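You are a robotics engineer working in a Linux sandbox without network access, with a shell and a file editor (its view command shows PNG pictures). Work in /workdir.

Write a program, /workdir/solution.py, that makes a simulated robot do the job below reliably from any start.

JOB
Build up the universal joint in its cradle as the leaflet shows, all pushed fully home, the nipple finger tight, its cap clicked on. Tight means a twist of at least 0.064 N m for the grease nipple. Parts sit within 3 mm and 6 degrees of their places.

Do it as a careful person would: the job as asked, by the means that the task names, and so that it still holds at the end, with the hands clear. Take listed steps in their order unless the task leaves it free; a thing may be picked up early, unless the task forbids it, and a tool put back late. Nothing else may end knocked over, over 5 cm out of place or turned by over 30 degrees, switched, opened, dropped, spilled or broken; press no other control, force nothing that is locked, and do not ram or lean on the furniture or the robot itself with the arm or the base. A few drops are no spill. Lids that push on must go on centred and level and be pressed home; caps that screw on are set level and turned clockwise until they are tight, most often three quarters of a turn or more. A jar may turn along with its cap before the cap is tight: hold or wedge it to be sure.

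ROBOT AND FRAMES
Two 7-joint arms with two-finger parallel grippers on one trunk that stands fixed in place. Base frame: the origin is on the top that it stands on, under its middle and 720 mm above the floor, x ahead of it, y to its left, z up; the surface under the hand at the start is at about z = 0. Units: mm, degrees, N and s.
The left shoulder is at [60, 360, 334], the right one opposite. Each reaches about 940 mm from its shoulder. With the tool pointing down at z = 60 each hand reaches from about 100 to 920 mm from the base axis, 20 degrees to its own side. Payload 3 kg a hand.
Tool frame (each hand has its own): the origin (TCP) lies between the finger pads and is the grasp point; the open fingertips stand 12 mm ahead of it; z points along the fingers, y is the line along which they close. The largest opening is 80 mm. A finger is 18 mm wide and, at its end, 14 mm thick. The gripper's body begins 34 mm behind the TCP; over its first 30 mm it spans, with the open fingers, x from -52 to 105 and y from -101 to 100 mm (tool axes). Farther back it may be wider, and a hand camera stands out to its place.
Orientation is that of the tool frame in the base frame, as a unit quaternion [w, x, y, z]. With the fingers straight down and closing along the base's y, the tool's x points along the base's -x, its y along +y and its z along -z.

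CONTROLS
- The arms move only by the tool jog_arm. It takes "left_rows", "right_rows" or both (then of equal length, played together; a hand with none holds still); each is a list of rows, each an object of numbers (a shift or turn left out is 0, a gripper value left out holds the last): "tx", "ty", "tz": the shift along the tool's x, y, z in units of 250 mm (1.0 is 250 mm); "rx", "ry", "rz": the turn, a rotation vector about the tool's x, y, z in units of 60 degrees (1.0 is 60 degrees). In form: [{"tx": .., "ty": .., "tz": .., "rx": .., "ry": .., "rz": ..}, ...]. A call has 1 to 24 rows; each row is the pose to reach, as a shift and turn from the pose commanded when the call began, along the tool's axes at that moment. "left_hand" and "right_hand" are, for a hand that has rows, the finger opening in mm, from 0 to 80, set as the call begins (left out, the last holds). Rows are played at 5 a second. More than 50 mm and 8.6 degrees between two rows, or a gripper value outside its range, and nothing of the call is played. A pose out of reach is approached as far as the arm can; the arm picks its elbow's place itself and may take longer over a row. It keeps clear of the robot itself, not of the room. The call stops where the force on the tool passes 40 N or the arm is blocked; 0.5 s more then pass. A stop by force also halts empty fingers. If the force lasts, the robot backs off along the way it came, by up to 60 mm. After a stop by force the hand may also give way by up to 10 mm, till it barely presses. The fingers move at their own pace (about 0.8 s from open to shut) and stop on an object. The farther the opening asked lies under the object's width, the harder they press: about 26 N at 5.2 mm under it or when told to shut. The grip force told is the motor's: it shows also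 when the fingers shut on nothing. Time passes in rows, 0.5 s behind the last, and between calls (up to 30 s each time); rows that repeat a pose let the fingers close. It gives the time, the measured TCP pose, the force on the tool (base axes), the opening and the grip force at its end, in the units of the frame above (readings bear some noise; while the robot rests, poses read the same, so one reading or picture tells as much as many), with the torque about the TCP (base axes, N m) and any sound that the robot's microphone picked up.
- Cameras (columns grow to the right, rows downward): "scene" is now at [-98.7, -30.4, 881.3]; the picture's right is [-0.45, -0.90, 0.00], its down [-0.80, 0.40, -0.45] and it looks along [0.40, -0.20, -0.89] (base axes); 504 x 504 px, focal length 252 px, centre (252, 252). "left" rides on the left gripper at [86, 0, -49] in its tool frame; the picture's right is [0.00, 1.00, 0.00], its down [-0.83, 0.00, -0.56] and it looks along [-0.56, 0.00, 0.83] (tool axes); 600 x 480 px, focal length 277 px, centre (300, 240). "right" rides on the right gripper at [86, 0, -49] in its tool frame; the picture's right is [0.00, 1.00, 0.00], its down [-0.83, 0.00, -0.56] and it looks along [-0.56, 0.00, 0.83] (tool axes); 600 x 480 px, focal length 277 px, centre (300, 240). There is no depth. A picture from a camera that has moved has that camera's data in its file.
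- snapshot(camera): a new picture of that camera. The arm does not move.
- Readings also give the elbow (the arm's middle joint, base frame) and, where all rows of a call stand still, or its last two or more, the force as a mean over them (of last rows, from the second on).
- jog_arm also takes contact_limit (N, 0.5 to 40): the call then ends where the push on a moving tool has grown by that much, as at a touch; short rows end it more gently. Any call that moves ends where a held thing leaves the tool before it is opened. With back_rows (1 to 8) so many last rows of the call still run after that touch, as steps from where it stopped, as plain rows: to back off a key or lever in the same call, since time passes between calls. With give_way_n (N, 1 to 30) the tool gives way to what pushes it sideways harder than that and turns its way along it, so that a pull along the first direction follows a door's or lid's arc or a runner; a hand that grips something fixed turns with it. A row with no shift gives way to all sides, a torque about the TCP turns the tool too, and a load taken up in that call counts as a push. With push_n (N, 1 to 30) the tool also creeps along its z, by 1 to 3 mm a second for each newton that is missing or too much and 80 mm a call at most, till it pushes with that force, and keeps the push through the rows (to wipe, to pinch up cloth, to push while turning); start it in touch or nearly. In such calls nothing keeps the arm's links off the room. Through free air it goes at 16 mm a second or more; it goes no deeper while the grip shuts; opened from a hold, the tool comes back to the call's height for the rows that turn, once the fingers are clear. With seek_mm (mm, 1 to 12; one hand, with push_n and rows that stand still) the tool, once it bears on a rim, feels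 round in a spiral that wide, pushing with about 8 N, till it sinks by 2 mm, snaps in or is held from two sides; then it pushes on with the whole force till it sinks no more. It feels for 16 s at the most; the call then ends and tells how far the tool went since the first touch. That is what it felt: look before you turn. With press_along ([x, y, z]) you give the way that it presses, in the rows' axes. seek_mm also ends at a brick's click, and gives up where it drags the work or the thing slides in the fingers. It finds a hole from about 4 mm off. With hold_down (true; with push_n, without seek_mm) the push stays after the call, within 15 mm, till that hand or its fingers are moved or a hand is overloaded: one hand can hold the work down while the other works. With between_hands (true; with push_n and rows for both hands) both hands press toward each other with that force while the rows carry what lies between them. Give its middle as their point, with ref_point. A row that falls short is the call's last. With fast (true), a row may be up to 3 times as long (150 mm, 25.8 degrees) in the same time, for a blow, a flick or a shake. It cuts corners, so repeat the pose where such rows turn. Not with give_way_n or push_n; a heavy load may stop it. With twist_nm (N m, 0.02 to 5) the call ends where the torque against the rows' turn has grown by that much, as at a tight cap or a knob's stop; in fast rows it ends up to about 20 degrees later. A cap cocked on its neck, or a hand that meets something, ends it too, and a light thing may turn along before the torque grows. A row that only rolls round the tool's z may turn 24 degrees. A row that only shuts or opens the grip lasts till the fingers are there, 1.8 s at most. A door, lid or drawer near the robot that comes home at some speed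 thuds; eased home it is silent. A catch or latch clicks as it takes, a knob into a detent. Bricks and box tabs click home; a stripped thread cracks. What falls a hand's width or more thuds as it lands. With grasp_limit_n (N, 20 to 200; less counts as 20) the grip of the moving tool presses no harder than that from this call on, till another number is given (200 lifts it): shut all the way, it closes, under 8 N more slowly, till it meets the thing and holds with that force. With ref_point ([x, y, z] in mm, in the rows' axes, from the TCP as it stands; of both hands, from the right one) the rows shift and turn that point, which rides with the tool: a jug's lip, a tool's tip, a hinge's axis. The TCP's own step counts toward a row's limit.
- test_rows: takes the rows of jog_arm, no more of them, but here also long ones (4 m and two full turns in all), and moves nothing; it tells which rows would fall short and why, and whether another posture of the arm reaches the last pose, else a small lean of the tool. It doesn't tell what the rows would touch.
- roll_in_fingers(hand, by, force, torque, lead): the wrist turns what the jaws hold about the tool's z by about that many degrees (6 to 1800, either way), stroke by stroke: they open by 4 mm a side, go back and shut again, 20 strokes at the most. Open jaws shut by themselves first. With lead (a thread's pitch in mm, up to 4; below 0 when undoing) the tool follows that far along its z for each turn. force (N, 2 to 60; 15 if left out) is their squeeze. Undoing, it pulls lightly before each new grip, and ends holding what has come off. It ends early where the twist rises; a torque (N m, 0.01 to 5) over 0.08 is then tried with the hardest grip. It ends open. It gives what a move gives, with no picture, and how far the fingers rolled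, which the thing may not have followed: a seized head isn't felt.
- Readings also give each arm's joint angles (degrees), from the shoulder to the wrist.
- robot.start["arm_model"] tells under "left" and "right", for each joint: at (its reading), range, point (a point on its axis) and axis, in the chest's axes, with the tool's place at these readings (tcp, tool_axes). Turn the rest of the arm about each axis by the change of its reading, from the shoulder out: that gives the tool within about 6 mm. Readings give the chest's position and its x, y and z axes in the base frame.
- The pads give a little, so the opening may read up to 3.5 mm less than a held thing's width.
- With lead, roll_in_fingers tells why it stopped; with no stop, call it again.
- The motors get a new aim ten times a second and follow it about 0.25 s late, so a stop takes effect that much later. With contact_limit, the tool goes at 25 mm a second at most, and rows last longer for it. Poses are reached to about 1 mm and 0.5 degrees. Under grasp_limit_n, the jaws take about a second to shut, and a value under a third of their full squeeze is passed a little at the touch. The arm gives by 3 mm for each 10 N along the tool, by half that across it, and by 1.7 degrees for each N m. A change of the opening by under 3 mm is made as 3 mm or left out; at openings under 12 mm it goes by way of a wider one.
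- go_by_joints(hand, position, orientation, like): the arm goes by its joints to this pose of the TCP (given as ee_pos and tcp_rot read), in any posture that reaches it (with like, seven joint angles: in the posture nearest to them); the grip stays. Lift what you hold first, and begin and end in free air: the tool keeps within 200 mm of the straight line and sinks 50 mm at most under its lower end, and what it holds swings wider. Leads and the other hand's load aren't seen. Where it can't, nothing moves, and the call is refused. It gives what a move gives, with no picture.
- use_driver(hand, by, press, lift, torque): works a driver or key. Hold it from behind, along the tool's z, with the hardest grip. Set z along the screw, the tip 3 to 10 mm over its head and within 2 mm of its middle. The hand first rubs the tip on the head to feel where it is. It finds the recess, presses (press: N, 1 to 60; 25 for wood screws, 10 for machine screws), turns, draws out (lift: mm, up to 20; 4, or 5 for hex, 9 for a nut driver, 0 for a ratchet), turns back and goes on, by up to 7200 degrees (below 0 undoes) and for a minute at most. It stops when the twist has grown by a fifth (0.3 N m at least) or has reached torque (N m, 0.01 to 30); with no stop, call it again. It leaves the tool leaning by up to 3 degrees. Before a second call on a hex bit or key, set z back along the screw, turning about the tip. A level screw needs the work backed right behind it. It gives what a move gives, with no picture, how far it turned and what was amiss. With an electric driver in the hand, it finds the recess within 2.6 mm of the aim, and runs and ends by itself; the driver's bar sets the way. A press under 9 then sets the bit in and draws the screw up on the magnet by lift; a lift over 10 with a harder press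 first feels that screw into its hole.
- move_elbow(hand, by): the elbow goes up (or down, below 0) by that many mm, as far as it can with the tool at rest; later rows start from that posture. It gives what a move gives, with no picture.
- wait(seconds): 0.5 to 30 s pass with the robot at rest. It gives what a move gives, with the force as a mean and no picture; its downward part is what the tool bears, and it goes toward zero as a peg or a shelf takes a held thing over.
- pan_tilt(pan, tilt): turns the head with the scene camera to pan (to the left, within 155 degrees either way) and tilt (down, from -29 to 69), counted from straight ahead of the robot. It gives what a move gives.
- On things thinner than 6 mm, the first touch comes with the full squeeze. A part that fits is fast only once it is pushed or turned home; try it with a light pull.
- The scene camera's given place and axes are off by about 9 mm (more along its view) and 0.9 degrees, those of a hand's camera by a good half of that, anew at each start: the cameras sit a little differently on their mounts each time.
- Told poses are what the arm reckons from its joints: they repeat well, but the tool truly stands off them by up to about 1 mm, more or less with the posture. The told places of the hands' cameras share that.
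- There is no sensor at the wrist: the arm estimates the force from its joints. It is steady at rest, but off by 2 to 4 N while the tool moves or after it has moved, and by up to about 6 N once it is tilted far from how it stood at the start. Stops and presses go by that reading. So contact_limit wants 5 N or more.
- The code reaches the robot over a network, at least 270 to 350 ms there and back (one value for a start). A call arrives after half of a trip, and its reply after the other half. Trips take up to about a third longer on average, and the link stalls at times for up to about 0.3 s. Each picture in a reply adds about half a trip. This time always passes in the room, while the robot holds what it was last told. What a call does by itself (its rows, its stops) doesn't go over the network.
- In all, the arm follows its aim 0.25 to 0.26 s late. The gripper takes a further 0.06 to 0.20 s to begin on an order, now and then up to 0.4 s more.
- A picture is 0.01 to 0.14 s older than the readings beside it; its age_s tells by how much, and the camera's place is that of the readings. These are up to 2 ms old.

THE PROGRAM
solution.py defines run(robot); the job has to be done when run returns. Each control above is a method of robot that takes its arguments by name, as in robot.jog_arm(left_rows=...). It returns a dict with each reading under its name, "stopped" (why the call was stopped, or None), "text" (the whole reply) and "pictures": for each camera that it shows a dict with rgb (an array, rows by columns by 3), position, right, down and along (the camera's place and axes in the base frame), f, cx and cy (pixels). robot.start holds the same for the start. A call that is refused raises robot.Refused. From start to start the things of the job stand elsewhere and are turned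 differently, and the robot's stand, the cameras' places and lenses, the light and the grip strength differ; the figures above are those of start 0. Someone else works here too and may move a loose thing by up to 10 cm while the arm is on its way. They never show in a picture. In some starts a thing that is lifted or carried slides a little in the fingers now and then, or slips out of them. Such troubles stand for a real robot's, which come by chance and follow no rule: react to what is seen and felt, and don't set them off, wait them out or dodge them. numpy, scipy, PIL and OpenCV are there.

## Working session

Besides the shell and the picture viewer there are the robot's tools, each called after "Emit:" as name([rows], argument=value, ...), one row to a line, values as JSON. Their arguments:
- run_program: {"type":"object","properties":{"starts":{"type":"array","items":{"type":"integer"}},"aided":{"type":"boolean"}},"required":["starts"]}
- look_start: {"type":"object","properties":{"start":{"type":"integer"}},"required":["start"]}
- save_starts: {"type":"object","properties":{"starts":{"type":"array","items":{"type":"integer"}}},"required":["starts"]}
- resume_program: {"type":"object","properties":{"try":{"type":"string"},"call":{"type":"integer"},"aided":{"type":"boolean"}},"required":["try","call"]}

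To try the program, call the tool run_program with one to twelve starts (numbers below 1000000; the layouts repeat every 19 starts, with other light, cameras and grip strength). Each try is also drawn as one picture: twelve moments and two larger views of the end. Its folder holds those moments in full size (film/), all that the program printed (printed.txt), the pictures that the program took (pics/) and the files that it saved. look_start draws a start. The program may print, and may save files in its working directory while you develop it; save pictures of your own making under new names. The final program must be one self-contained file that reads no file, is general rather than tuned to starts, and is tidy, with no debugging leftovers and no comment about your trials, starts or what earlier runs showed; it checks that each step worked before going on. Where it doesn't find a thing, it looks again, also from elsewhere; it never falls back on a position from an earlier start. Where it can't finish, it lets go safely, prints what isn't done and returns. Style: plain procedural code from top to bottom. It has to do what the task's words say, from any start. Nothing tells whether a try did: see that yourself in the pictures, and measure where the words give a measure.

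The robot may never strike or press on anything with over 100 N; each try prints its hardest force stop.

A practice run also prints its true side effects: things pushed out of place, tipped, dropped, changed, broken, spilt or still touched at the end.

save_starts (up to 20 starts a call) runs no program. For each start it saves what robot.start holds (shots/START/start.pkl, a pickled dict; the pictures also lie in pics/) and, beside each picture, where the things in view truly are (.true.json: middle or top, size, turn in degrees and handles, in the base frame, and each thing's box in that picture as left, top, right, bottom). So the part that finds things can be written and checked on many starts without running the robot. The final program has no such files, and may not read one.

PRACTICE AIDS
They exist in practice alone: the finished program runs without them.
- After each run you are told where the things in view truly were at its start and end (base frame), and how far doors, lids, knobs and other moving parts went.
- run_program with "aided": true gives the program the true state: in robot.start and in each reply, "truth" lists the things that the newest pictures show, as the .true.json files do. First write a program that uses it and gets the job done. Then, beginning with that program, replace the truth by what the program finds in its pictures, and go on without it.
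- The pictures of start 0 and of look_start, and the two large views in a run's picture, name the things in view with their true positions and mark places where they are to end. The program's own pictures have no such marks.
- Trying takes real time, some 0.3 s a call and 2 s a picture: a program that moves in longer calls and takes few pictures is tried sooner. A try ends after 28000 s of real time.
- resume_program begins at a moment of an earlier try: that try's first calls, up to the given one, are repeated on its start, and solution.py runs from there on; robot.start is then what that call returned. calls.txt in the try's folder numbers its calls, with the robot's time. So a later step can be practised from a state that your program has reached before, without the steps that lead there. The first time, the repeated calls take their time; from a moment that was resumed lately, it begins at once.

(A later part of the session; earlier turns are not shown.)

View /workdir/m1.png

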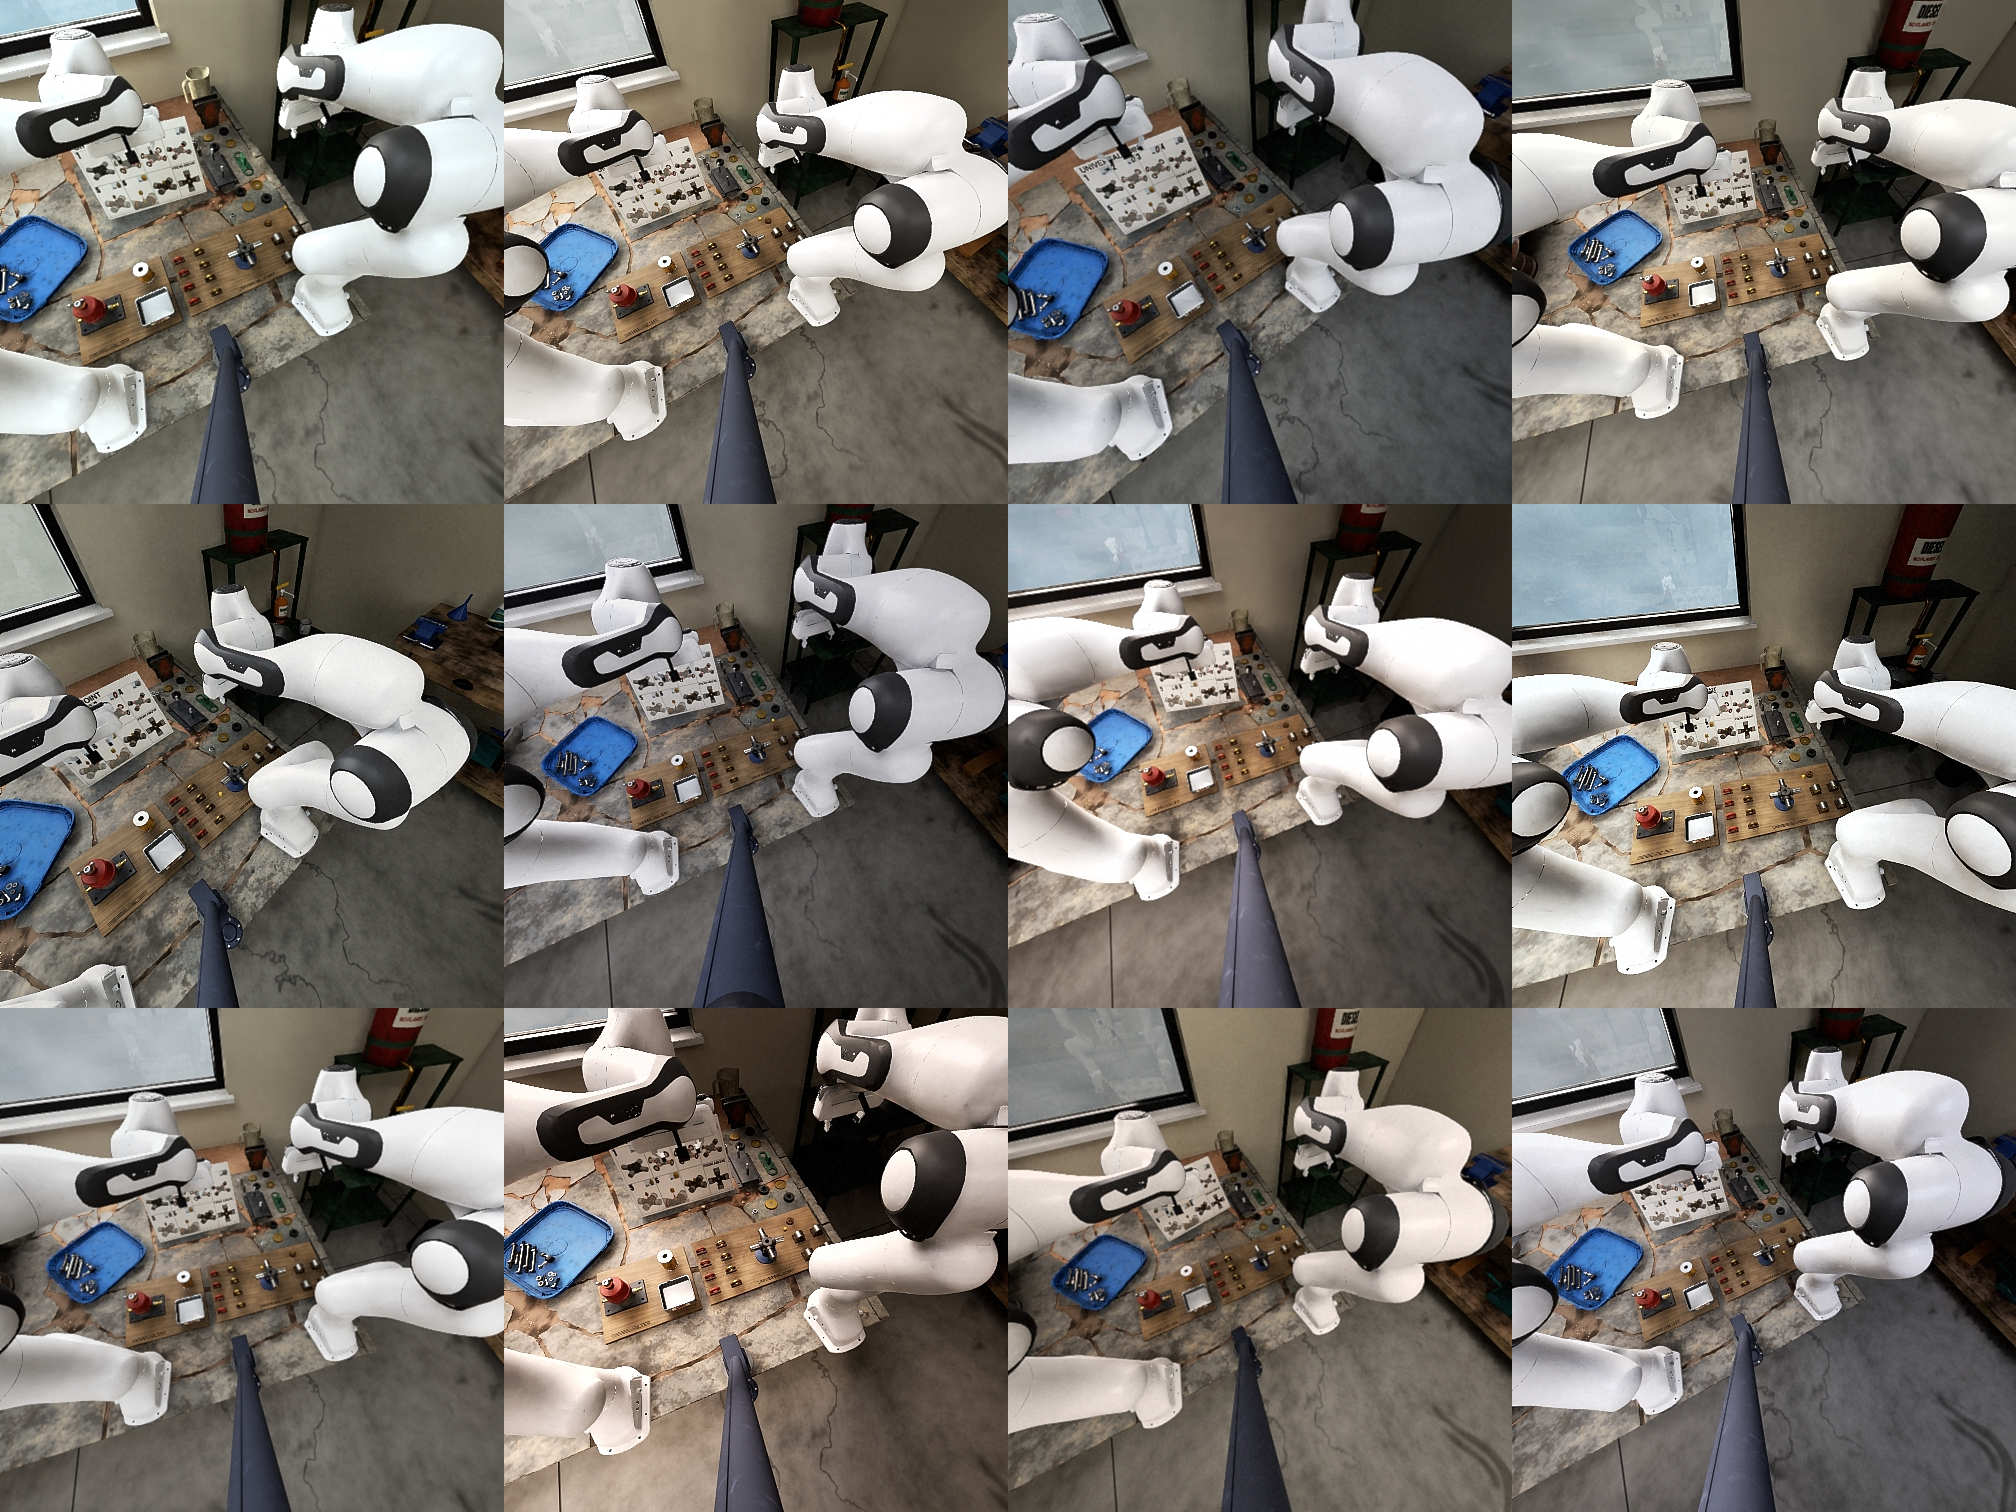

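View /workdir/m2.png

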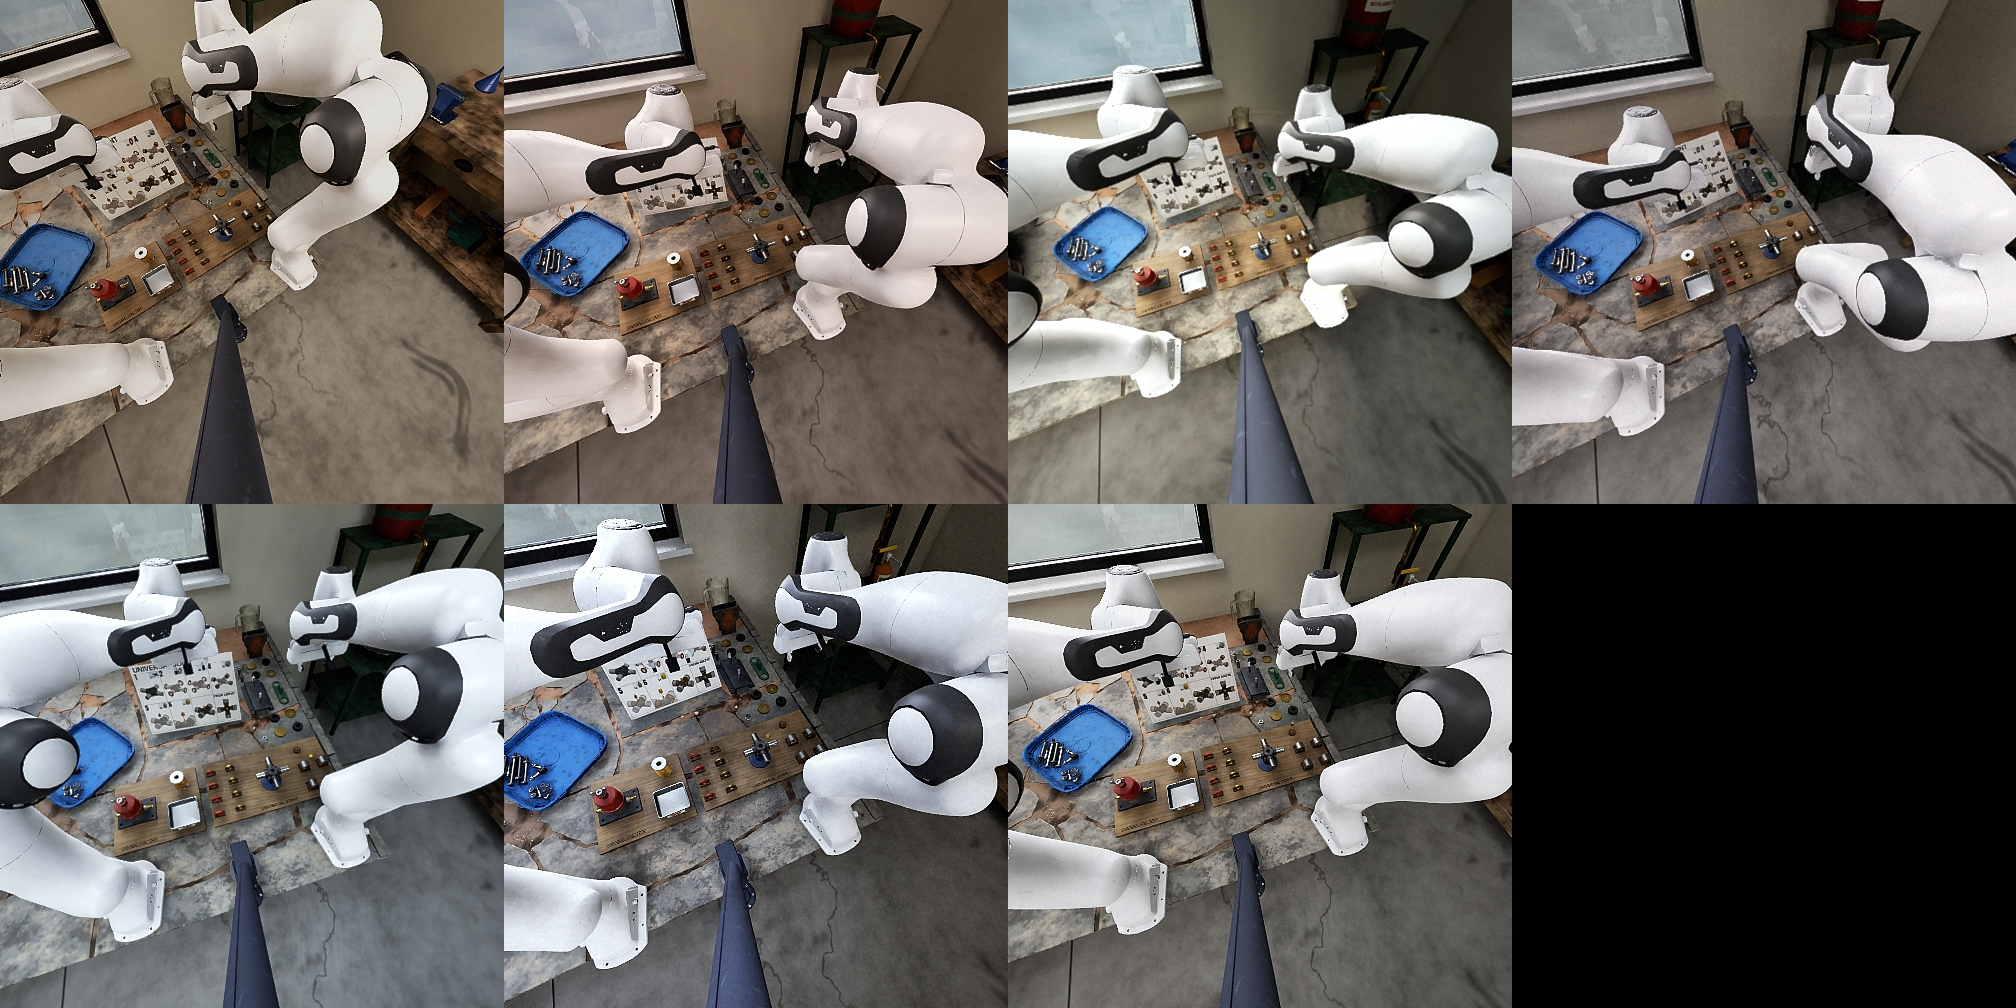

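```bash
cd /workdir; mkdir -p dev; cat > dev/lib0.py <<'EOF'
import numpy as np, pickle, cv2
from scipy.spatial.transform import Rotation as Rot
ST={}
def quatR(q): return Rot.from_quat([q[1],q[2],q[3],q[0]]).as_matrix()
def Rquat(R):
    q=Rot.from_matrix(R).as_quat(); return [float(q[3]),float(q[0]),float(q[1]),float(q[2])]
DOWN=np.diag([-1.,1,-1])
def rz(a): return Rot.from_euler('z',a,degrees=True).as_matrix()
def ry(a): return Rot.from_euler('y',a,degrees=True).as_matrix()
def rx(a): return Rot.from_euler('x',a,degrees=True).as_matrix()
def pose(h):
    r=ST['r']; return np.array(r[h+'_ee_pos'],float),quatR(r[h+'_tcp_rot'])
def upd(r):
    if 'left_ee_pos' in r: ST['r']=r
    return r
def row(p0,R0,p,R):
    t=R0.T@(p-p0)/250; w=Rot.from_matrix(R0.T@R).as_rotvec(degrees=True)/60
    return dict(tx=float(t[0]),ty=float(t[1]),tz=float(t[2]),rx=float(w[0]),ry=float(w[1]),rz=float(w[2]))
def move(robot,h,p,R,step=40,ang=8,hand=None,**kw):
    p=np.array(p,float)
    while True:
        p0,R0=pose(h)
        w=Rot.from_matrix(R0.T@R).as_rotvec()
        n=max(1,int(np.ceil(max(np.linalg.norm(p-p0)/step,np.degrees(np.linalg.norm(w))/ang))))
        rows=[row(p0,R0,p0+(p-p0)*i/n,R0@Rot.from_rotvec(w*i/n).as_matrix()) for i in range(1,min(n,24)+1)]
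        a={h+'_rows':rows}
        if hand is not None: a[h+'_hand']=hand
        r=upd(robot.jog_arm(**a,**kw))
        if r['stopped']: print('STOP',r['stopped']); return r
        if n<=24: return r
def show(h,tag=''):
    r=ST['r']; print(tag,r['t'],r[h+'_ee_pos'],r[h+'_tcp_rot'],'F',r[h+'_wrist_force'],'M',r[h+'_moment'],'op',r[h+'_opening'],r[h+'_grip_force'],'J',r[h+'_joint angles'])
def snap(robot,h,name):
    r=robot.snapshot(camera=h)
    pickle.dump((r['pictures'][h],{k:v for k,v in ST['r'].items() if k!='pictures'},r.get('truth')),open(name+'.pkl','wb'))
    return r
EOF
cat dev/lib0.py > solution.py; cat >> solution.py <<'EOF'
def run(robot):
    upd(robot.start)
    h='right'
    r=move(robot,'left',[450,350,380],DOWN)
    print(r['text']); print(r.keys(), r['pictures'].keys())
    # leaflet
    r=move(robot,h,[560,-20,300],ry(-25)@DOWN); show(h)
    r=snap(robot,h,'leaf0'); print(r['text']); print(r.keys())
    move(robot,h,[640,90,270],ry(-25)@DOWN); show(h); snap(robot,h,'leaf1')
    move(robot,h,[640,-70,270],ry(-25)@DOWN); show(h); snap(robot,h,'leaf2')
    move(robot,h,[600,90,180],ry(-25)@DOWN); show(h); snap(robot,h,'leaf3')
    move(robot,h,[600,-70,180],ry(-25)@DOWN); show(h); snap(robot,h,'leaf4')
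    move(robot,h,[300,-186,300],ry(25)@DOWN); show(h); snap(robot,h,'top')
    move(robot,h,[290,-186,150],DOWN); show(h); snap(robot,h,'cross')
    move(robot,h,[300,-360,130],DOWN); show(h); snap(robot,h,'cups')
    move(robot,h,[400,-360,80],DOWN); show(h); snap(robot,h,'nip')
    move(robot,h,[300,-186,200],DOWN)
    move(robot,h,[290,0,200],DOWN)
    move(robot,h,[290,0,110],DOWN); show(h); snap(robot,h,'rings')
    move(robot,h,[290,0,200],DOWN)
EOF
```

```text
(no output)
```

Emit:
run_program(starts=[0], aided=true)

```text
start 0: the program ran to its end; ended at 37 s after 24 calls; force stops 0; side effects: none; picture: runs/002_start0/film.png
truly, at the start (base frame, mm): dust ring middle [205.0, -37.0, 33.0], turned -90.0 degrees; rubber seal middle [205.0, 43.0, 33.0], turned -90.0 degrees; needle cup middle [215.0, -335.0, 34.0], turned -90.0 degrees; dust ring middle [263.0, -37.0, 33.0], turned -90.0 degrees; rubber seal middle [263.0, 43.0, 33.0], turned -90.0 degrees; dust ring middle [321.0, -37.0, 33.0], turned -90.0 degrees; rubber seal middle [321.0, 43.0, 33.0], turned -90.0 degrees; needle cup middle [300.0, -335.0, 34.0], turned -90.0 degrees; dust ring middle [379.0, -37.0, 33.0], turned -90.0 degrees; rubber seal middle [379.0, 43.0, 33.0], turned -90.0 degrees; needle cup middle [300.0, -415.0, 34.0], turned -90.0 degrees; grease nipple middle [385.0, -336.0, 33.0], turned -90.0 degrees; dust cap middle [422.0, -434.0, 22.0], turned 57.0 degrees; leaflet middle [773.0, 29.0, 133.0], turned -94.0 degrees; pebble middle [605.0, 34.0, 4.0], turned -71.0 degrees; pebble middle [600.0, -27.0, 5.0], turned 53.0 degrees
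truly, at the end (base frame, mm): dust ring middle [205.0, -37.0, 33.0], turned -90.0 degrees; rubber seal middle [205.0, 43.0, 33.0], turned -90.0 degrees; needle cup middle [215.0, -335.0, 34.0], turned -90.0 degrees; dust ring middle [263.0, -37.0, 33.0], turned -90.0 degrees; rubber seal middle [263.0, 43.0, 33.0], turned -90.0 degrees; dust ring middle [321.0, -37.0, 33.0], turned -90.0 degrees; rubber seal middle [321.0, 43.0, 33.0], turned -90.0 degrees; needle cup middle [300.0, -335.0, 34.0], turned -90.0 degrees; dust ring middle [379.0, -37.0, 33.0], turned -90.0 degrees; rubber seal middle [379.0, 43.0, 33.0], turned -90.0 degrees; needle cup middle [300.0, -415.0, 34.0], turned -90.0 degrees; lorry joint cross middle [280.0, -186.0, 94.0], turned -90.0 degrees; new filter element middle [370.0, 166.0, 50.0], turned -90.0 degrees; scrap tin middle [240.0, 166.0, 33.0], turned -90.0 degrees; joint board middle [300.0, -186.0, 50.0], turned -90.0 degrees; wing nut middle [300.0, 341.0, 157.0], turned -90.0 degrees
, 0.0]
right_wrist_force: [-0.1, 0.2, -0.2]
right_moment: [-0.11, 0.02, -0.03]
right_opening: 80.1
right_grip_force: 0.0
right_joint angles: [-17.6, -25.2, -0.5, 140.3, -0.2, 64.9, -17.9]
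right_elbow: [2.0, -342.1, 655.1]
left joints allow a turn about the tool's z of: [270.0, -170.0]
chest position: [-0.1, -0.0, 333.9]
chest axes: [[1.0, 0.0001, 0.0], [-0.0001, 1.0, 0.0], [0.0, 0.0, 1.0]]
head pan, tilt: [-26.4, 63.4]
dict_keys(['stopped', 'text', 't', 'left_ee_pos', 'left_tcp_rot', 'left_wrist_force', 'left_moment', 'left_opening', 'left_grip_force', 'left_joint angles', 'left_elbow', 'right_ee_pos', 'right_tcp_rot', 'right_wrist_force', 'right_moment', 'right_opening', 'right_grip_force', 'right_joint angles', 'right_elbow', "left joints allow a turn about the tool's z of", 'chest position', 'chest axes', 'head pan, tilt', 'truth', 'pictures']) dict_keys([])
 7.5 [560.7, -20.2, 300.6] [0.217, 0.0, 0.976, 0.0] F [0.4, 2.7, 0.3] M [-0.14, 0.08, -0.24] op 80.1 0.0 J [-5.6, 5.4, 42.1, 124.4, -32.5, 35.0, 59.9]
taken
dict_keys(['stopped', 'text', 'taken', 'truth', 'pictures'])
 9.8 [639.0, 89.7, 269.3] [0.217, -0.001, 0.976, -0.001] F [0.4, 2.2, 0.0] M [-0.29, 0.0, -0.05] op 80.1 0.0 J [9.3, 33.1, 37.7, 93.6, -49.3, 48.9, 69.2]
 12.7 [640.5, -69.2, 270.2] [0.217, 0.0, 0.976, -0.001] F [0.0, 1.5, 0.8] M [-0.17, 0.18, -0.11] op 80.1 0.0 J [-11.5, 17.0, 40.7, 116.9, -41.9, 33.5, 57.9]
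 15.8 [600.1, 89.6, 181.8] [0.214, 0.0, 0.977, 0.001] F [1.9, 3.1, 0.3] M [-0.3, 0.26, -0.19] op 80.1 0.1 J [11.3, 35.5, 34.4, 102.1, -57.6, 40.8, 80.4]
 18.7 [599.5, -68.5, 179.0] [0.215, 0.001, 0.977, 0.001] F [0.5, 2.6, -0.3] M [-0.25, -0.08, -0.2] op 80.1 0.0 J [-3.7, 20.9, 31.6, 124.1, -56.8, 24.6, 74.0]
 22.0 [299.3, -186.0, 297.9] [-0.213, -0.002, 0.977, 0.001] F [0.1, -0.1, -0.1] M [-0.02, 0.1, 0.01] op 80.1 0.0 J [-6.6, -34.6, 32.3, 149.7, 24.8, 86.3, 9.7]
 24.2 [289.7, -187.1, 150.2] [-0.004, 0.001, 1.0, -0.002] F [0.5, 1.2, 0.5] M [-0.22, 0.04, -0.01] op 80.1 0.0 J [-0.4, -31.9, 50.2, 173.2, 42.7, 37.1, 8.7]
 26.5 [296.1, -255.1, 142.1] [-0.001, 0.002, 1.0, -0.001] F [0.5, 1.2, -0.1] M [-0.22, 0.0, -0.03] op 80.1 0.1 J [-32.6, -98.7, 88.2, 173.7, 88.9, 98.9, -26.1]
 28.1 [299.5, -259.4, 139.4] [-0.003, 0.002, 1.0, -0.001] F [1.3, 1.2, -0.2] M [-0.23, 0.06, 0.13] op 80.1 0.1 J [-34.2, -98.3, 88.7, 173.4, 89.4, 98.6, -27.4]
 34.5 [289.8, -0.4, 109.7] [0.0, 0.002, 1.0, 0.0] F [0.9, 1.4, 0.1] M [-0.29, 0.12, 0.1] op 80.1 0.2 J [-34.9, -49.0, 100.1, 145.1, 70.2, 52.2, 10.8]
```

```bash
cd /workdir; ls runs/002_start0 runs/002_start0/*; cat runs/002_start0/calls.txt | cut -c1-200; head -30 runs/002_start0/printed.txt; ls
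```

```text
runs/002_start0/calls.txt
runs/002_start0/cross.pkl
runs/002_start0/cups.pkl
runs/002_start0/film.png
runs/002_start0/leaf0.pkl
runs/002_start0/leaf1.pkl
runs/002_start0/leaf2.pkl
runs/002_start0/leaf3.pkl
runs/002_start0/leaf4.pkl
runs/002_start0/nip.pkl
runs/002_start0/printed.txt
runs/002_start0/rings.pkl
runs/002_start0/solution.py
runs/002_start0/top.pkl

runs/002_start0:
calls.txt
cross.pkl
cups.pkl
film
film.png
leaf0.pkl
leaf1.pkl
leaf2.pkl
leaf3.pkl
leaf4.pkl
nip.pkl
pics
printed.txt
rings.pkl
solution.py
top.pkl

runs/002_start0/film:
00_0s.png
01_7s.png
02_7s.png
03_13s.png
04_19s.png
05_19s.png
06_24s.png
07_24s.png
08_30s.png
09_36s.png
10_36s.png
11_37s.png

runs/002_start0/pics:
000_left.json
000_left.png
000_right.json
000_right.png
000_scene.json
000_scene.png
004_right.json
004_right.png
006_right.json
006_right.png
009_right.json
009_right.png
011_right.json
011_right.png
014_right.json
014_right.png
016_right.json
016_right.png
019_right.json
019_right.png
021_right.json
021_right.png
023_right.json
023_right.png
028_right.json
028_right.png
1 3.3 s jog_arm
2 7.5 s jog_arm
3 7.8 s snapshot
4 9.8 s jog_arm
5 10.1 s snapshot
6 12.7 s jog_arm
7 13.0 s snapshot
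8 15.8 s jog_arm
9 16.1 s snapshot
10 18.7 s jog_arm
11 19.0 s snapshot
12 22.0 s jog_arm
13 22.4 s snapshot
14 24.2 s jog_arm
15 24.5 s snapshot
16 26.5 s jog_arm
17 26.8 s snapshot
18 28.1 s jog_arm
19 28.4 s snapshot
20 30.0 s jog_arm
21 33.0 s jog_arm
22 34.5 s jog_arm
23 34.8 s snapshot
24 36.4 s jog_arm
t: 3.3
left_ee_pos: [451.0, 350.1, 380.0]
left_tcp_rot: [0.0, -0.001, 1.0, 0.0]
left_wrist_force: [0.4, -0.2, 1.3]
left_moment: [0.12, 0.0, -0.01]
left_opening: 80.1
left_grip_force: 0.0
left_joint angles: [14.3, -30.2, -11.1, 140.8, -6.0, 69.1, 6.8]
left_elbow: [-23.1, 397.1, 648.0]
right_ee_pos: [450.1, -487.7, 360.0]
right_tcp_rot: [0.0, 0.0, 1.0, 0.0]
right_wrist_force: [-0.1, 0.2, -0.2]
right_moment: [-0.11, 0.02, -0.03]
right_opening: 80.1
right_grip_force: 0.0
right_joint angles: [-17.6, -25.2, -0.5, 140.3, -0.2, 64.9, -17.9]
right_elbow: [2.0, -342.1, 655.1]
left joints allow a turn about the tool's z of: [270.0, -170.0]
chest position: [-0.1, -0.0, 333.9]
chest axes: [[1.0, 0.0001, 0.0], [-0.0001, 1.0, 0.0], [0.0, 0.0, 1.0]]
head pan, tilt: [-26.4, 63.4]
dict_keys(['stopped', 'text', 't', 'left_ee_pos', 'left_tcp_rot', 'left_wrist_force', 'left_moment', 'left_opening', 'left_grip_force', 'left_joint angles', 'left_elbow', 'right_ee_pos', 'right_tcp_rot', 'right_wrist_force', 'right_moment', 'right_opening', 'right_grip_force', 'right_joint angles', 'right_elbow', "left joints allow a turn about the tool's z of", 'chest position', 'chest axes', 'head pan, tilt', 'truth', 'pictures']) dict_keys([])
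 7.5 [560.7, -20.2, 300.6] [0.217, 0.0, 0.976, 0.0] F [0.4, 2.7, 0.3] M [-0.14, 0.08, -0.24] op 80.1 0.0 J [-5.6, 5.4, 42.1, 124.4, -32.5, 35.0, 59.9]
taken
dict_keys(['stopped', 'text', 'taken', 'truth', 'pictures'])
 9.8 [639.0, 89.7, 269.3] [0.217, -0.001, 0.976, -0.001] F [0.4, 2.2, 0.0] M [-0.29, 0.0, -0.05] op 80.1 0.0 J [9.3, 33.1, 37.7, 93.6, -49.3, 48.9, 69.2]
 12.7 [640.5, -69.2, 270.2] [0.217, 0.0, 0.976, -0.001] F [0.0, 1.5, 0.8] M [-0.17, 0.18, -0.11] op 80.1 0.0 J [-11.5, 17.0, 40.7, 116.9, -41.9, 33.5, 57.9]
 15.8 [600.1, 89.6, 181.8] [0.214, 0.0, 0.977, 0.001] F [1.9, 3.1, 0.3] M [-0.3, 0.26, -0.19] op 80.1 0.1 J [11.3, 35.5, 34.4, 102.1, -57.6, 40.8, 80.4]
 18.7 [599.5, -68.5, 179.0] [0.215, 0.001, 0.977, 0.001] F [0.5, 2.6, -0.3] M [-0.25, -0.08, -0.2] op 80.1 0.0 J [-3.7, 20.9, 31.6, 124.1, -56.8, 24.6, 74.0]
 22.0 [299.3, -186.0, 297.9] [-0.213, -0.002, 0.977, 0.001] F [0.1, -0.1, -0.1] M [-0.02, 0.1, 0.01] op 80.1 0.0 J [-6.6, -34.6, 32.3, 149.7, 24.8, 86.3, 9.7]
dev
m1.png
m2.png
pics
runs
shots
solution.py
start0
```

```bash
cd /workdir; cat > dev/mont.py <<'EOF'
import sys,pickle,numpy as np,cv2
# usage: mont.py out cols scale [crop=x0,y0,x1,y1] [rot] files...
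out,cols,sc=sys.argv[1],int(sys.argv[2]),float(sys.argv[3])
crop=None;rot=False;ims=[];gam=1
for f in sys.argv[4:]:
    if f.startswith('crop='): crop=[int(v) for v in f[5:].split(',')] if f[5:] else None; continue
    if f.startswith('gam='): gam=float(f[4:]); continue
    if f=='rot': rot=True; continue
    if f.endswith('.pkl'): im=pickle.load(open(f,'rb'))[0]['rgb'][:,:,::-1].copy()
    else: im=cv2.imread(f)
    if crop: im=im[crop[1]:crop[3],crop[0]:crop[2]]
    if rot: im=im[::-1,::-1]
    if gam!=1: im=(255*(im/255.)**gam).astype(np.uint8)
    im=cv2.resize(im,None,fx=sc,fy=sc,interpolation=cv2.INTER_CUBIC if sc>1 else cv2.INTER_AREA)
    cv2.putText(im,f.split('/')[-1][:-4],(3,12),0,0.45,(0,255,0),1)
    ims.append(im)
H=max(i.shape[0] for i in ims);W=max(i.shape[1] for i in ims)
rows=(len(ims)+cols-1)//cols
M=np.zeros((rows*H,cols*W,3),np.uint8)
for k,i in enumerate(ims): M[k//cols*H:k//cols*H+i.shape[0],k%cols*W:k%cols*W+i.shape[1]]=i
cv2.imwrite(out,M)
EOF
R=runs/002_start0; python3 dev/mont.py m1.png 2 1.5 rot $R/leaf1.pkl $R/leaf2.pkl $R/leaf3.pkl $R/leaf4.pkl;  python3 dev/mont.py m2.png 2 1.5 $R/top.pkl $R/cross.pkl $R/cups.pkl $R/rings.pkl; python3 -c "
import pickle
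for n in ['top','cross','rings']:
  p,r,t=pickle.load(open('$R/'+n+'.pkl','rb'))
  print(n,t if n=='top' else len(t))
"
```

```text
top [{'name': 'dust ring', 'centre': [205.0, -37.0, 33.0], 'size': [36.0, 36.0, 5.0], 'yaw': -90.0, 'tilt': 90, 'foot_top_z': [14.0, 52.0]}, {'name': 'rubber seal', 'centre': [205.0, 43.0, 33.0], 'size': [35.0, 35.0, 6.0], 'yaw': -90.0, 'tilt': 90, 'foot_top_z': [14.0, 51.0]}, {'name': 'needle cup', 'centre': [215.0, -335.0, 34.0], 'size': [38.0, 38.0, 27.0], 'yaw': -90.0, 'tilt': 90, 'foot_top_z': [14.0, 54.0]}, {'name': 'dust ring', 'centre': [263.0, -37.0, 33.0], 'size': [36.0, 36.0, 5.0], 'yaw': -90.0, 'tilt': 90, 'foot_top_z': [14.0, 52.0]}, {'name': 'rubber seal', 'centre': [263.0, 43.0, 33.0], 'size': [35.0, 35.0, 6.0], 'yaw': -90.0, 'tilt': 90, 'foot_top_z': [14.0, 51.0]}, {'name': 'needle cup', 'centre': [215.0, -415.0, 34.0], 'size': [38.0, 38.0, 27.0], 'yaw': -90.0, 'tilt': 90, 'foot_top_z': [14.0, 54.0]}, {'name': 'dust ring', 'centre': [321.0, -37.0, 33.0], 'size': [36.0, 36.0, 5.0], 'yaw': -90.0, 'tilt': 90, 'foot_top_z': [14.0, 52.0]}, {'name': 'rubber seal', 'centre': [321.0, 43.0, 33.0], 'size': [35.0, 35.0, 6.0], 'yaw': -90.0, 'tilt': 90, 'foot_top_z': [14.0, 51.0]}, {'name': 'needle cup', 'centre': [300.0, -335.0, 34.0], 'size': [38.0, 38.0, 27.0], 'yaw': -90.0, 'tilt': 90, 'foot_top_z': [14.0, 54.0]}, {'name': 'dust ring', 'centre': [379.0, -37.0, 33.0], 'size': [36.0, 36.0, 5.0], 'yaw': -90.0, 'tilt': 90, 'foot_top_z': [14.0, 52.0]}, {'name': 'rubber seal', 'centre': [379.0, 43.0, 33.0], 'size': [35.0, 35.0, 6.0], 'yaw': -90.0, 'tilt': 90, 'foot_top_z': [14.0, 51.0]}, {'name': 'needle cup', 'centre': [300.0, -415.0, 34.0], 'size': [38.0, 38.0, 27.0], 'yaw': -90.0, 'tilt': 90, 'foot_top_z': [14.0, 54.0]}, {'name': 'grease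 nipple', 'centre': [385.0, -336.0, 33.0], 'size': [17.0, 15.0, 26.0], 'yaw': -90.0, 'tilt': 0, 'foot_top_z': [20.0, 46.0]}, {'name': 'dust cap', 'centre': [422.0, -434.0, 22.0], 'size': [14.0, 14.0, 14.0], 'yaw': 57.0, 'tilt': 0, 'foot_top_z': [15.0, 29.0]}, {'name': 'lorry joint cross', 'centre': [280.0, -186.0, 94.0], 'size': [128.0, 128.0, 34.0], 'yaw': -90.0, 'tilt': 0, 'foot_top_z': [77.0, 111.0]}, {'name': 'wing nut', 'centre': [300.0, 341.0, 157.0], 'size': [49.0, 21.0, 24.0], 'yaw': -90.0, 'tilt': 0, 'foot_top_z': [145.0, 169.0]}]
cross 16
rings 16
```

View /workdir/m1.png

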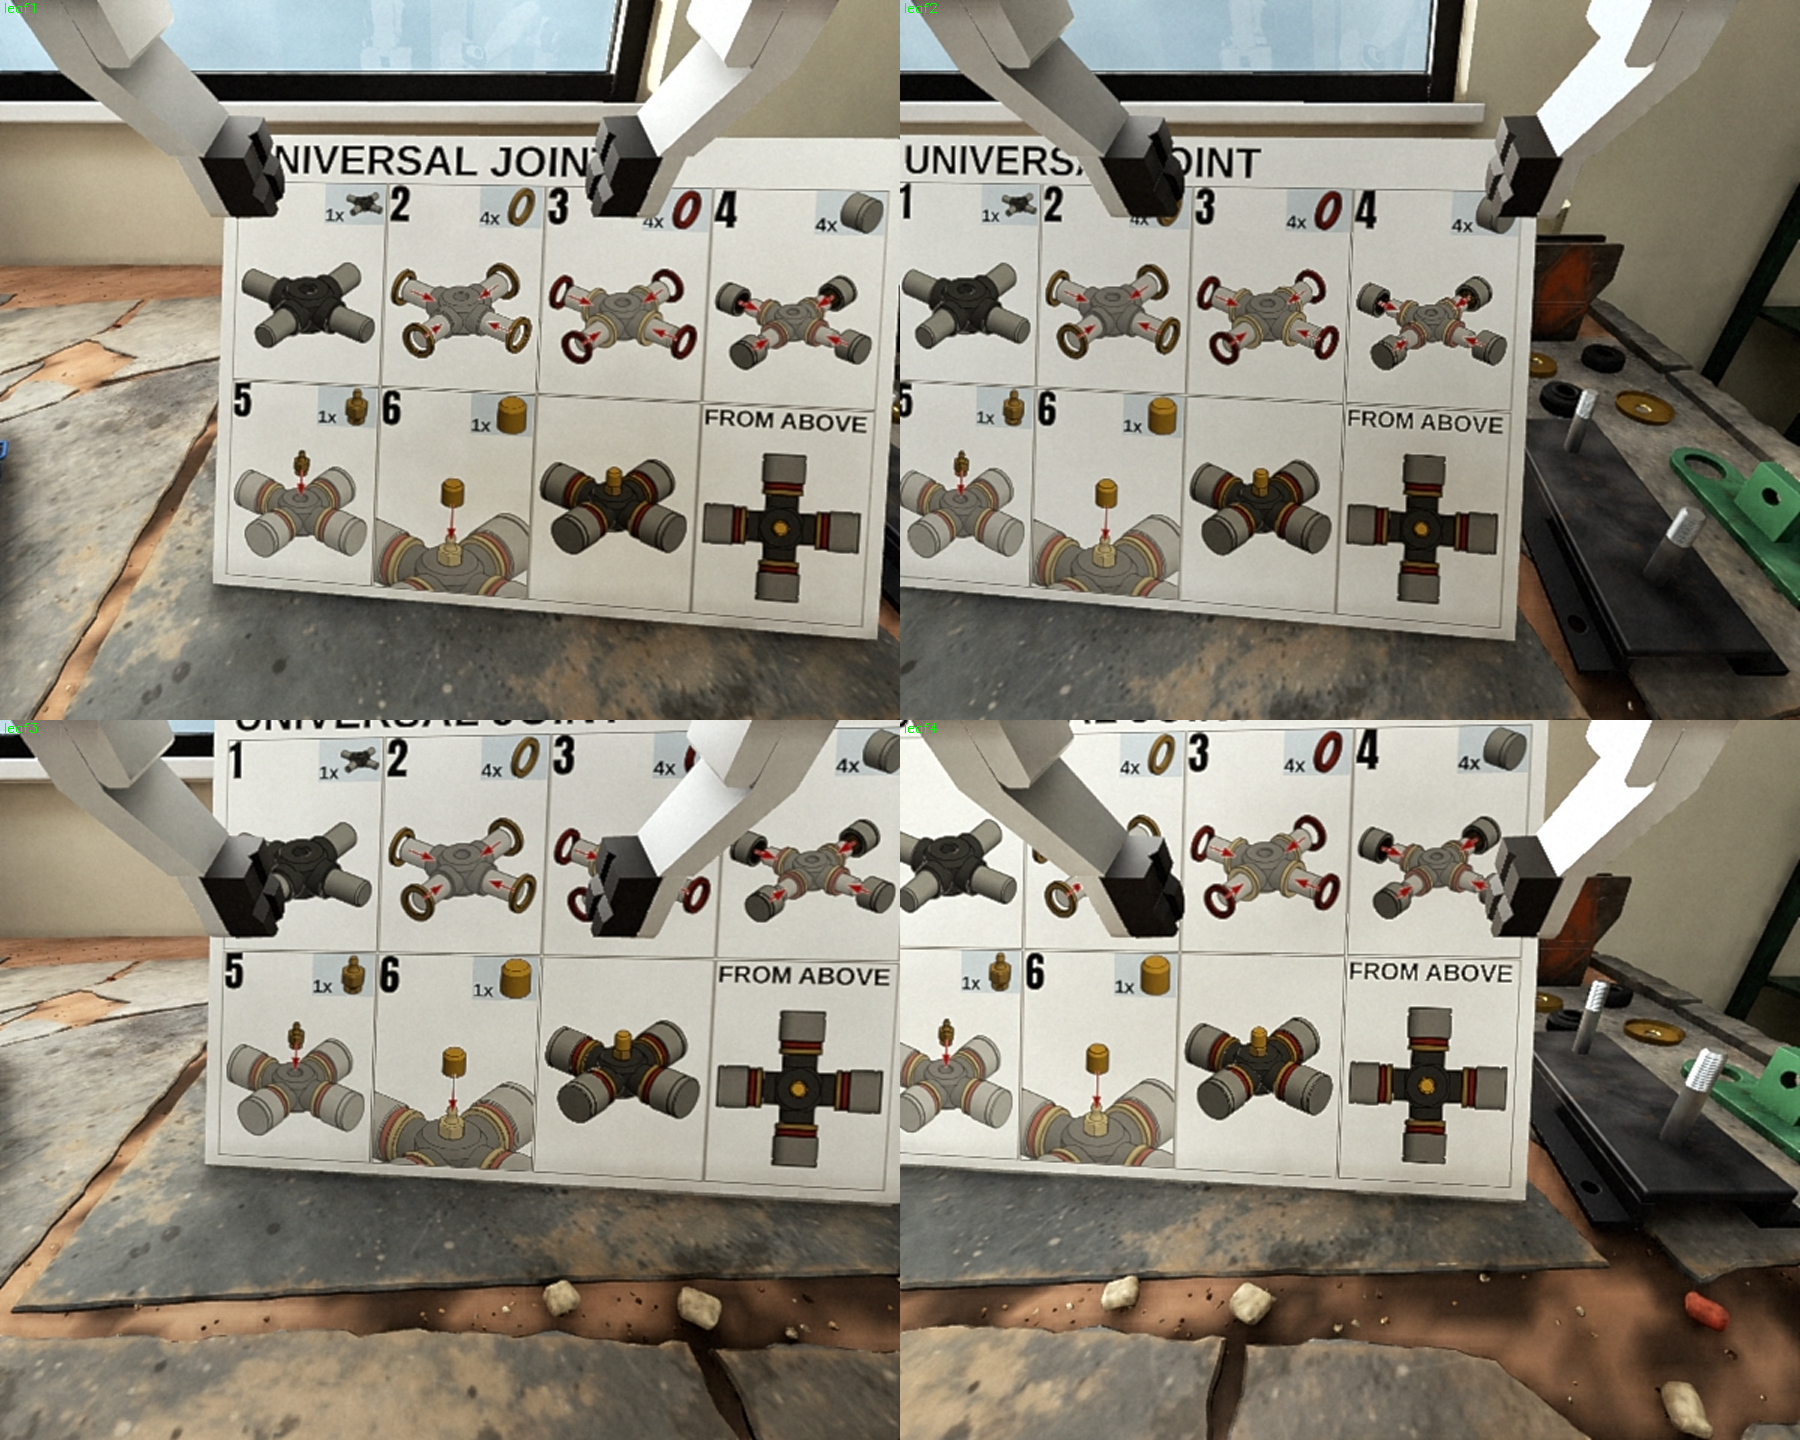

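View /workdir/m2.png

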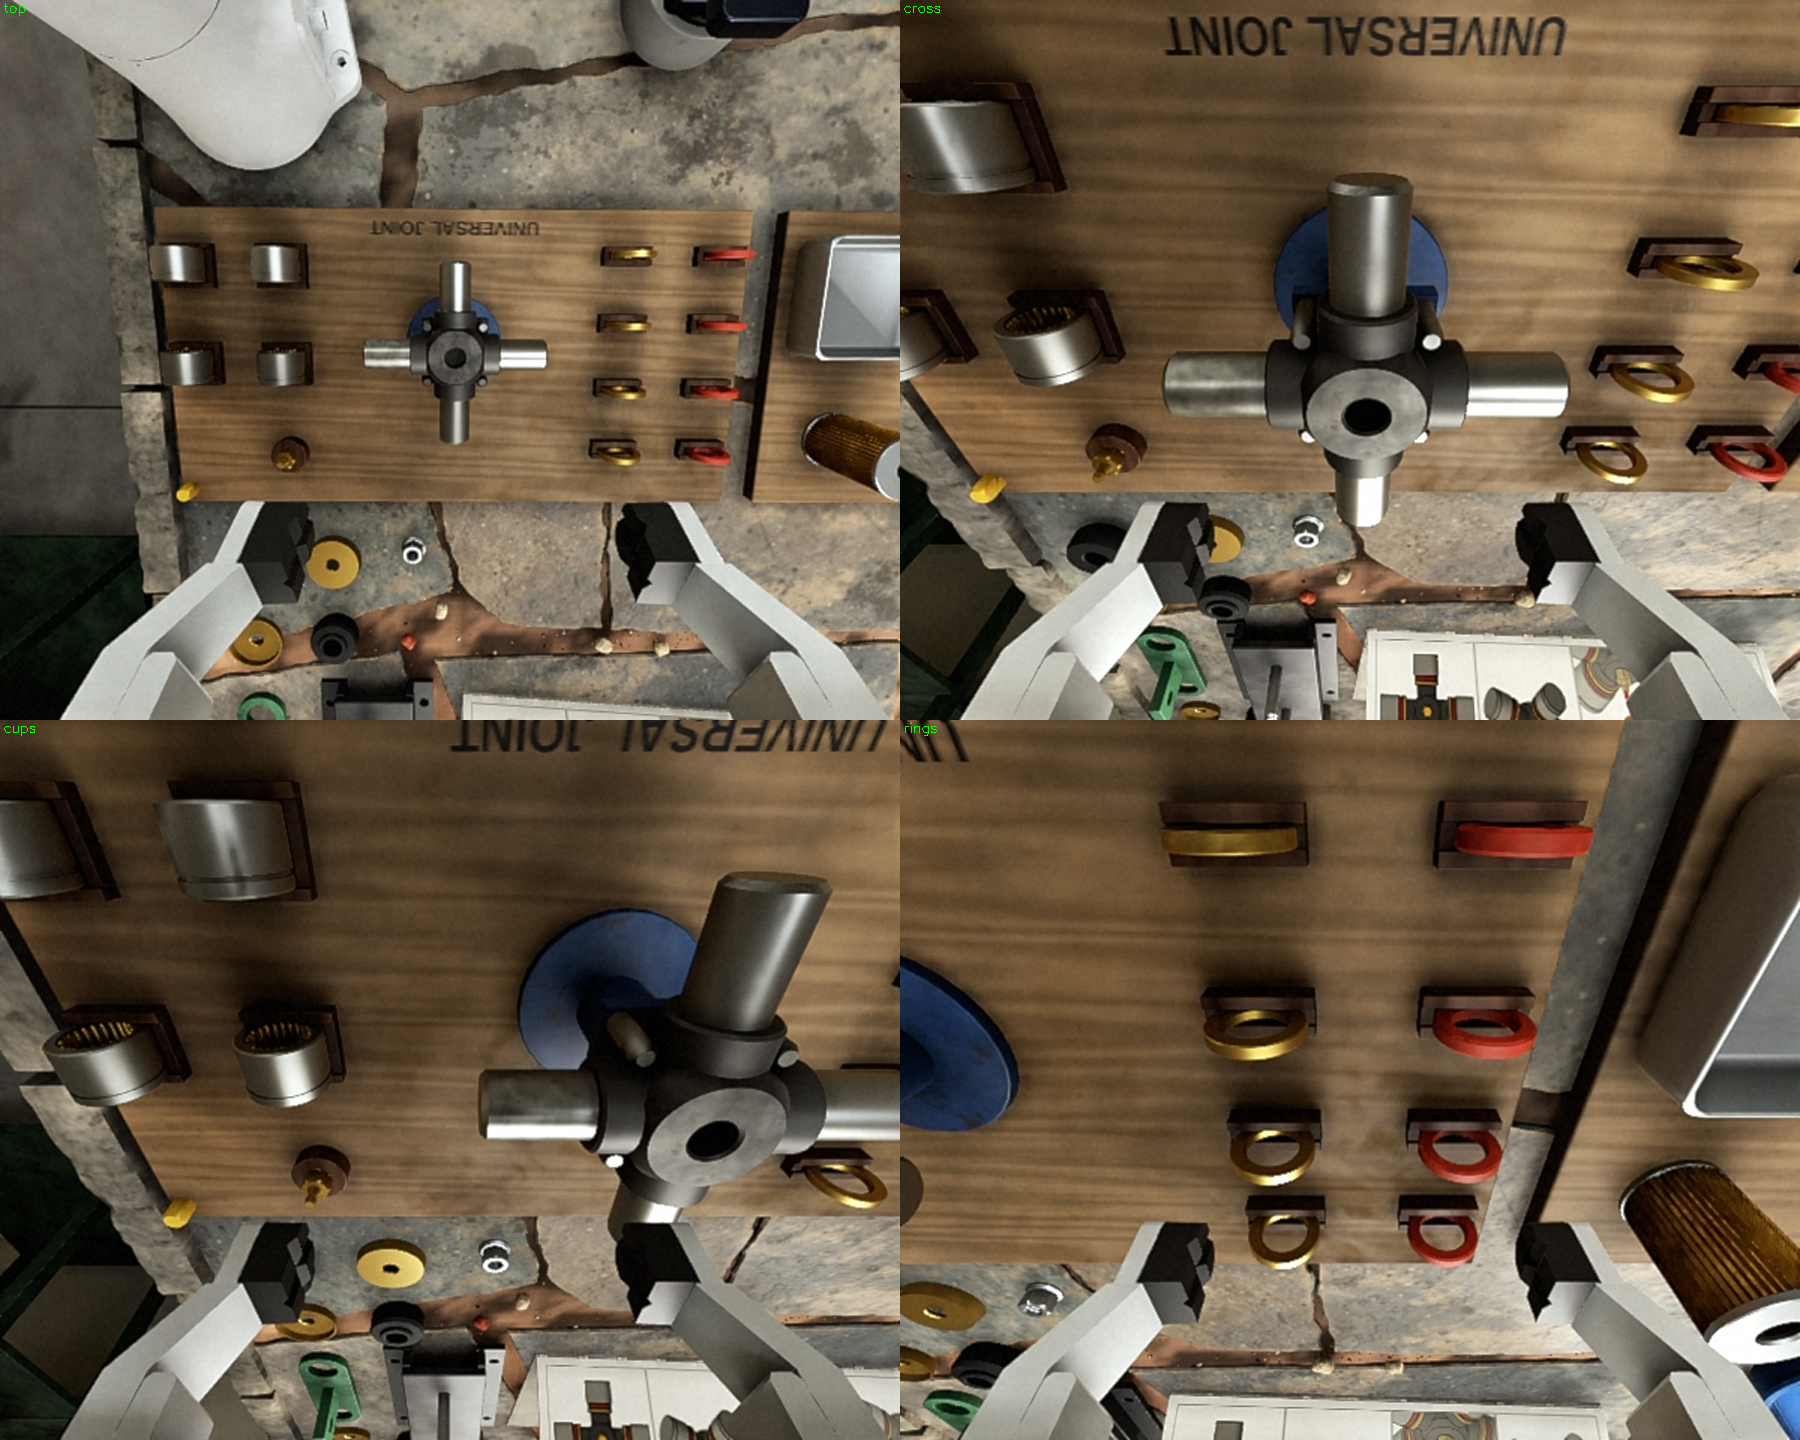

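```bash
cd /workdir; python3 -c "
from PIL import Image
im=Image.open('runs/002_start0/film.png'); print(im.size); im.resize((im.size[0]*2//3,im.size[1]*2//3)).save('m1.png'); print(Image.open('runs/002_start0/film/05_19s.png').size)"; R=runs/002_start0;  python3 dev/mont.py m2.png 2 5 gam=0.5 crop=130,320,230,420 $R/leaf0.pkl crop=390,320,490,420 $R/leaf0.pkl
```

```text
(1280, 1000)
(640, 400)
```

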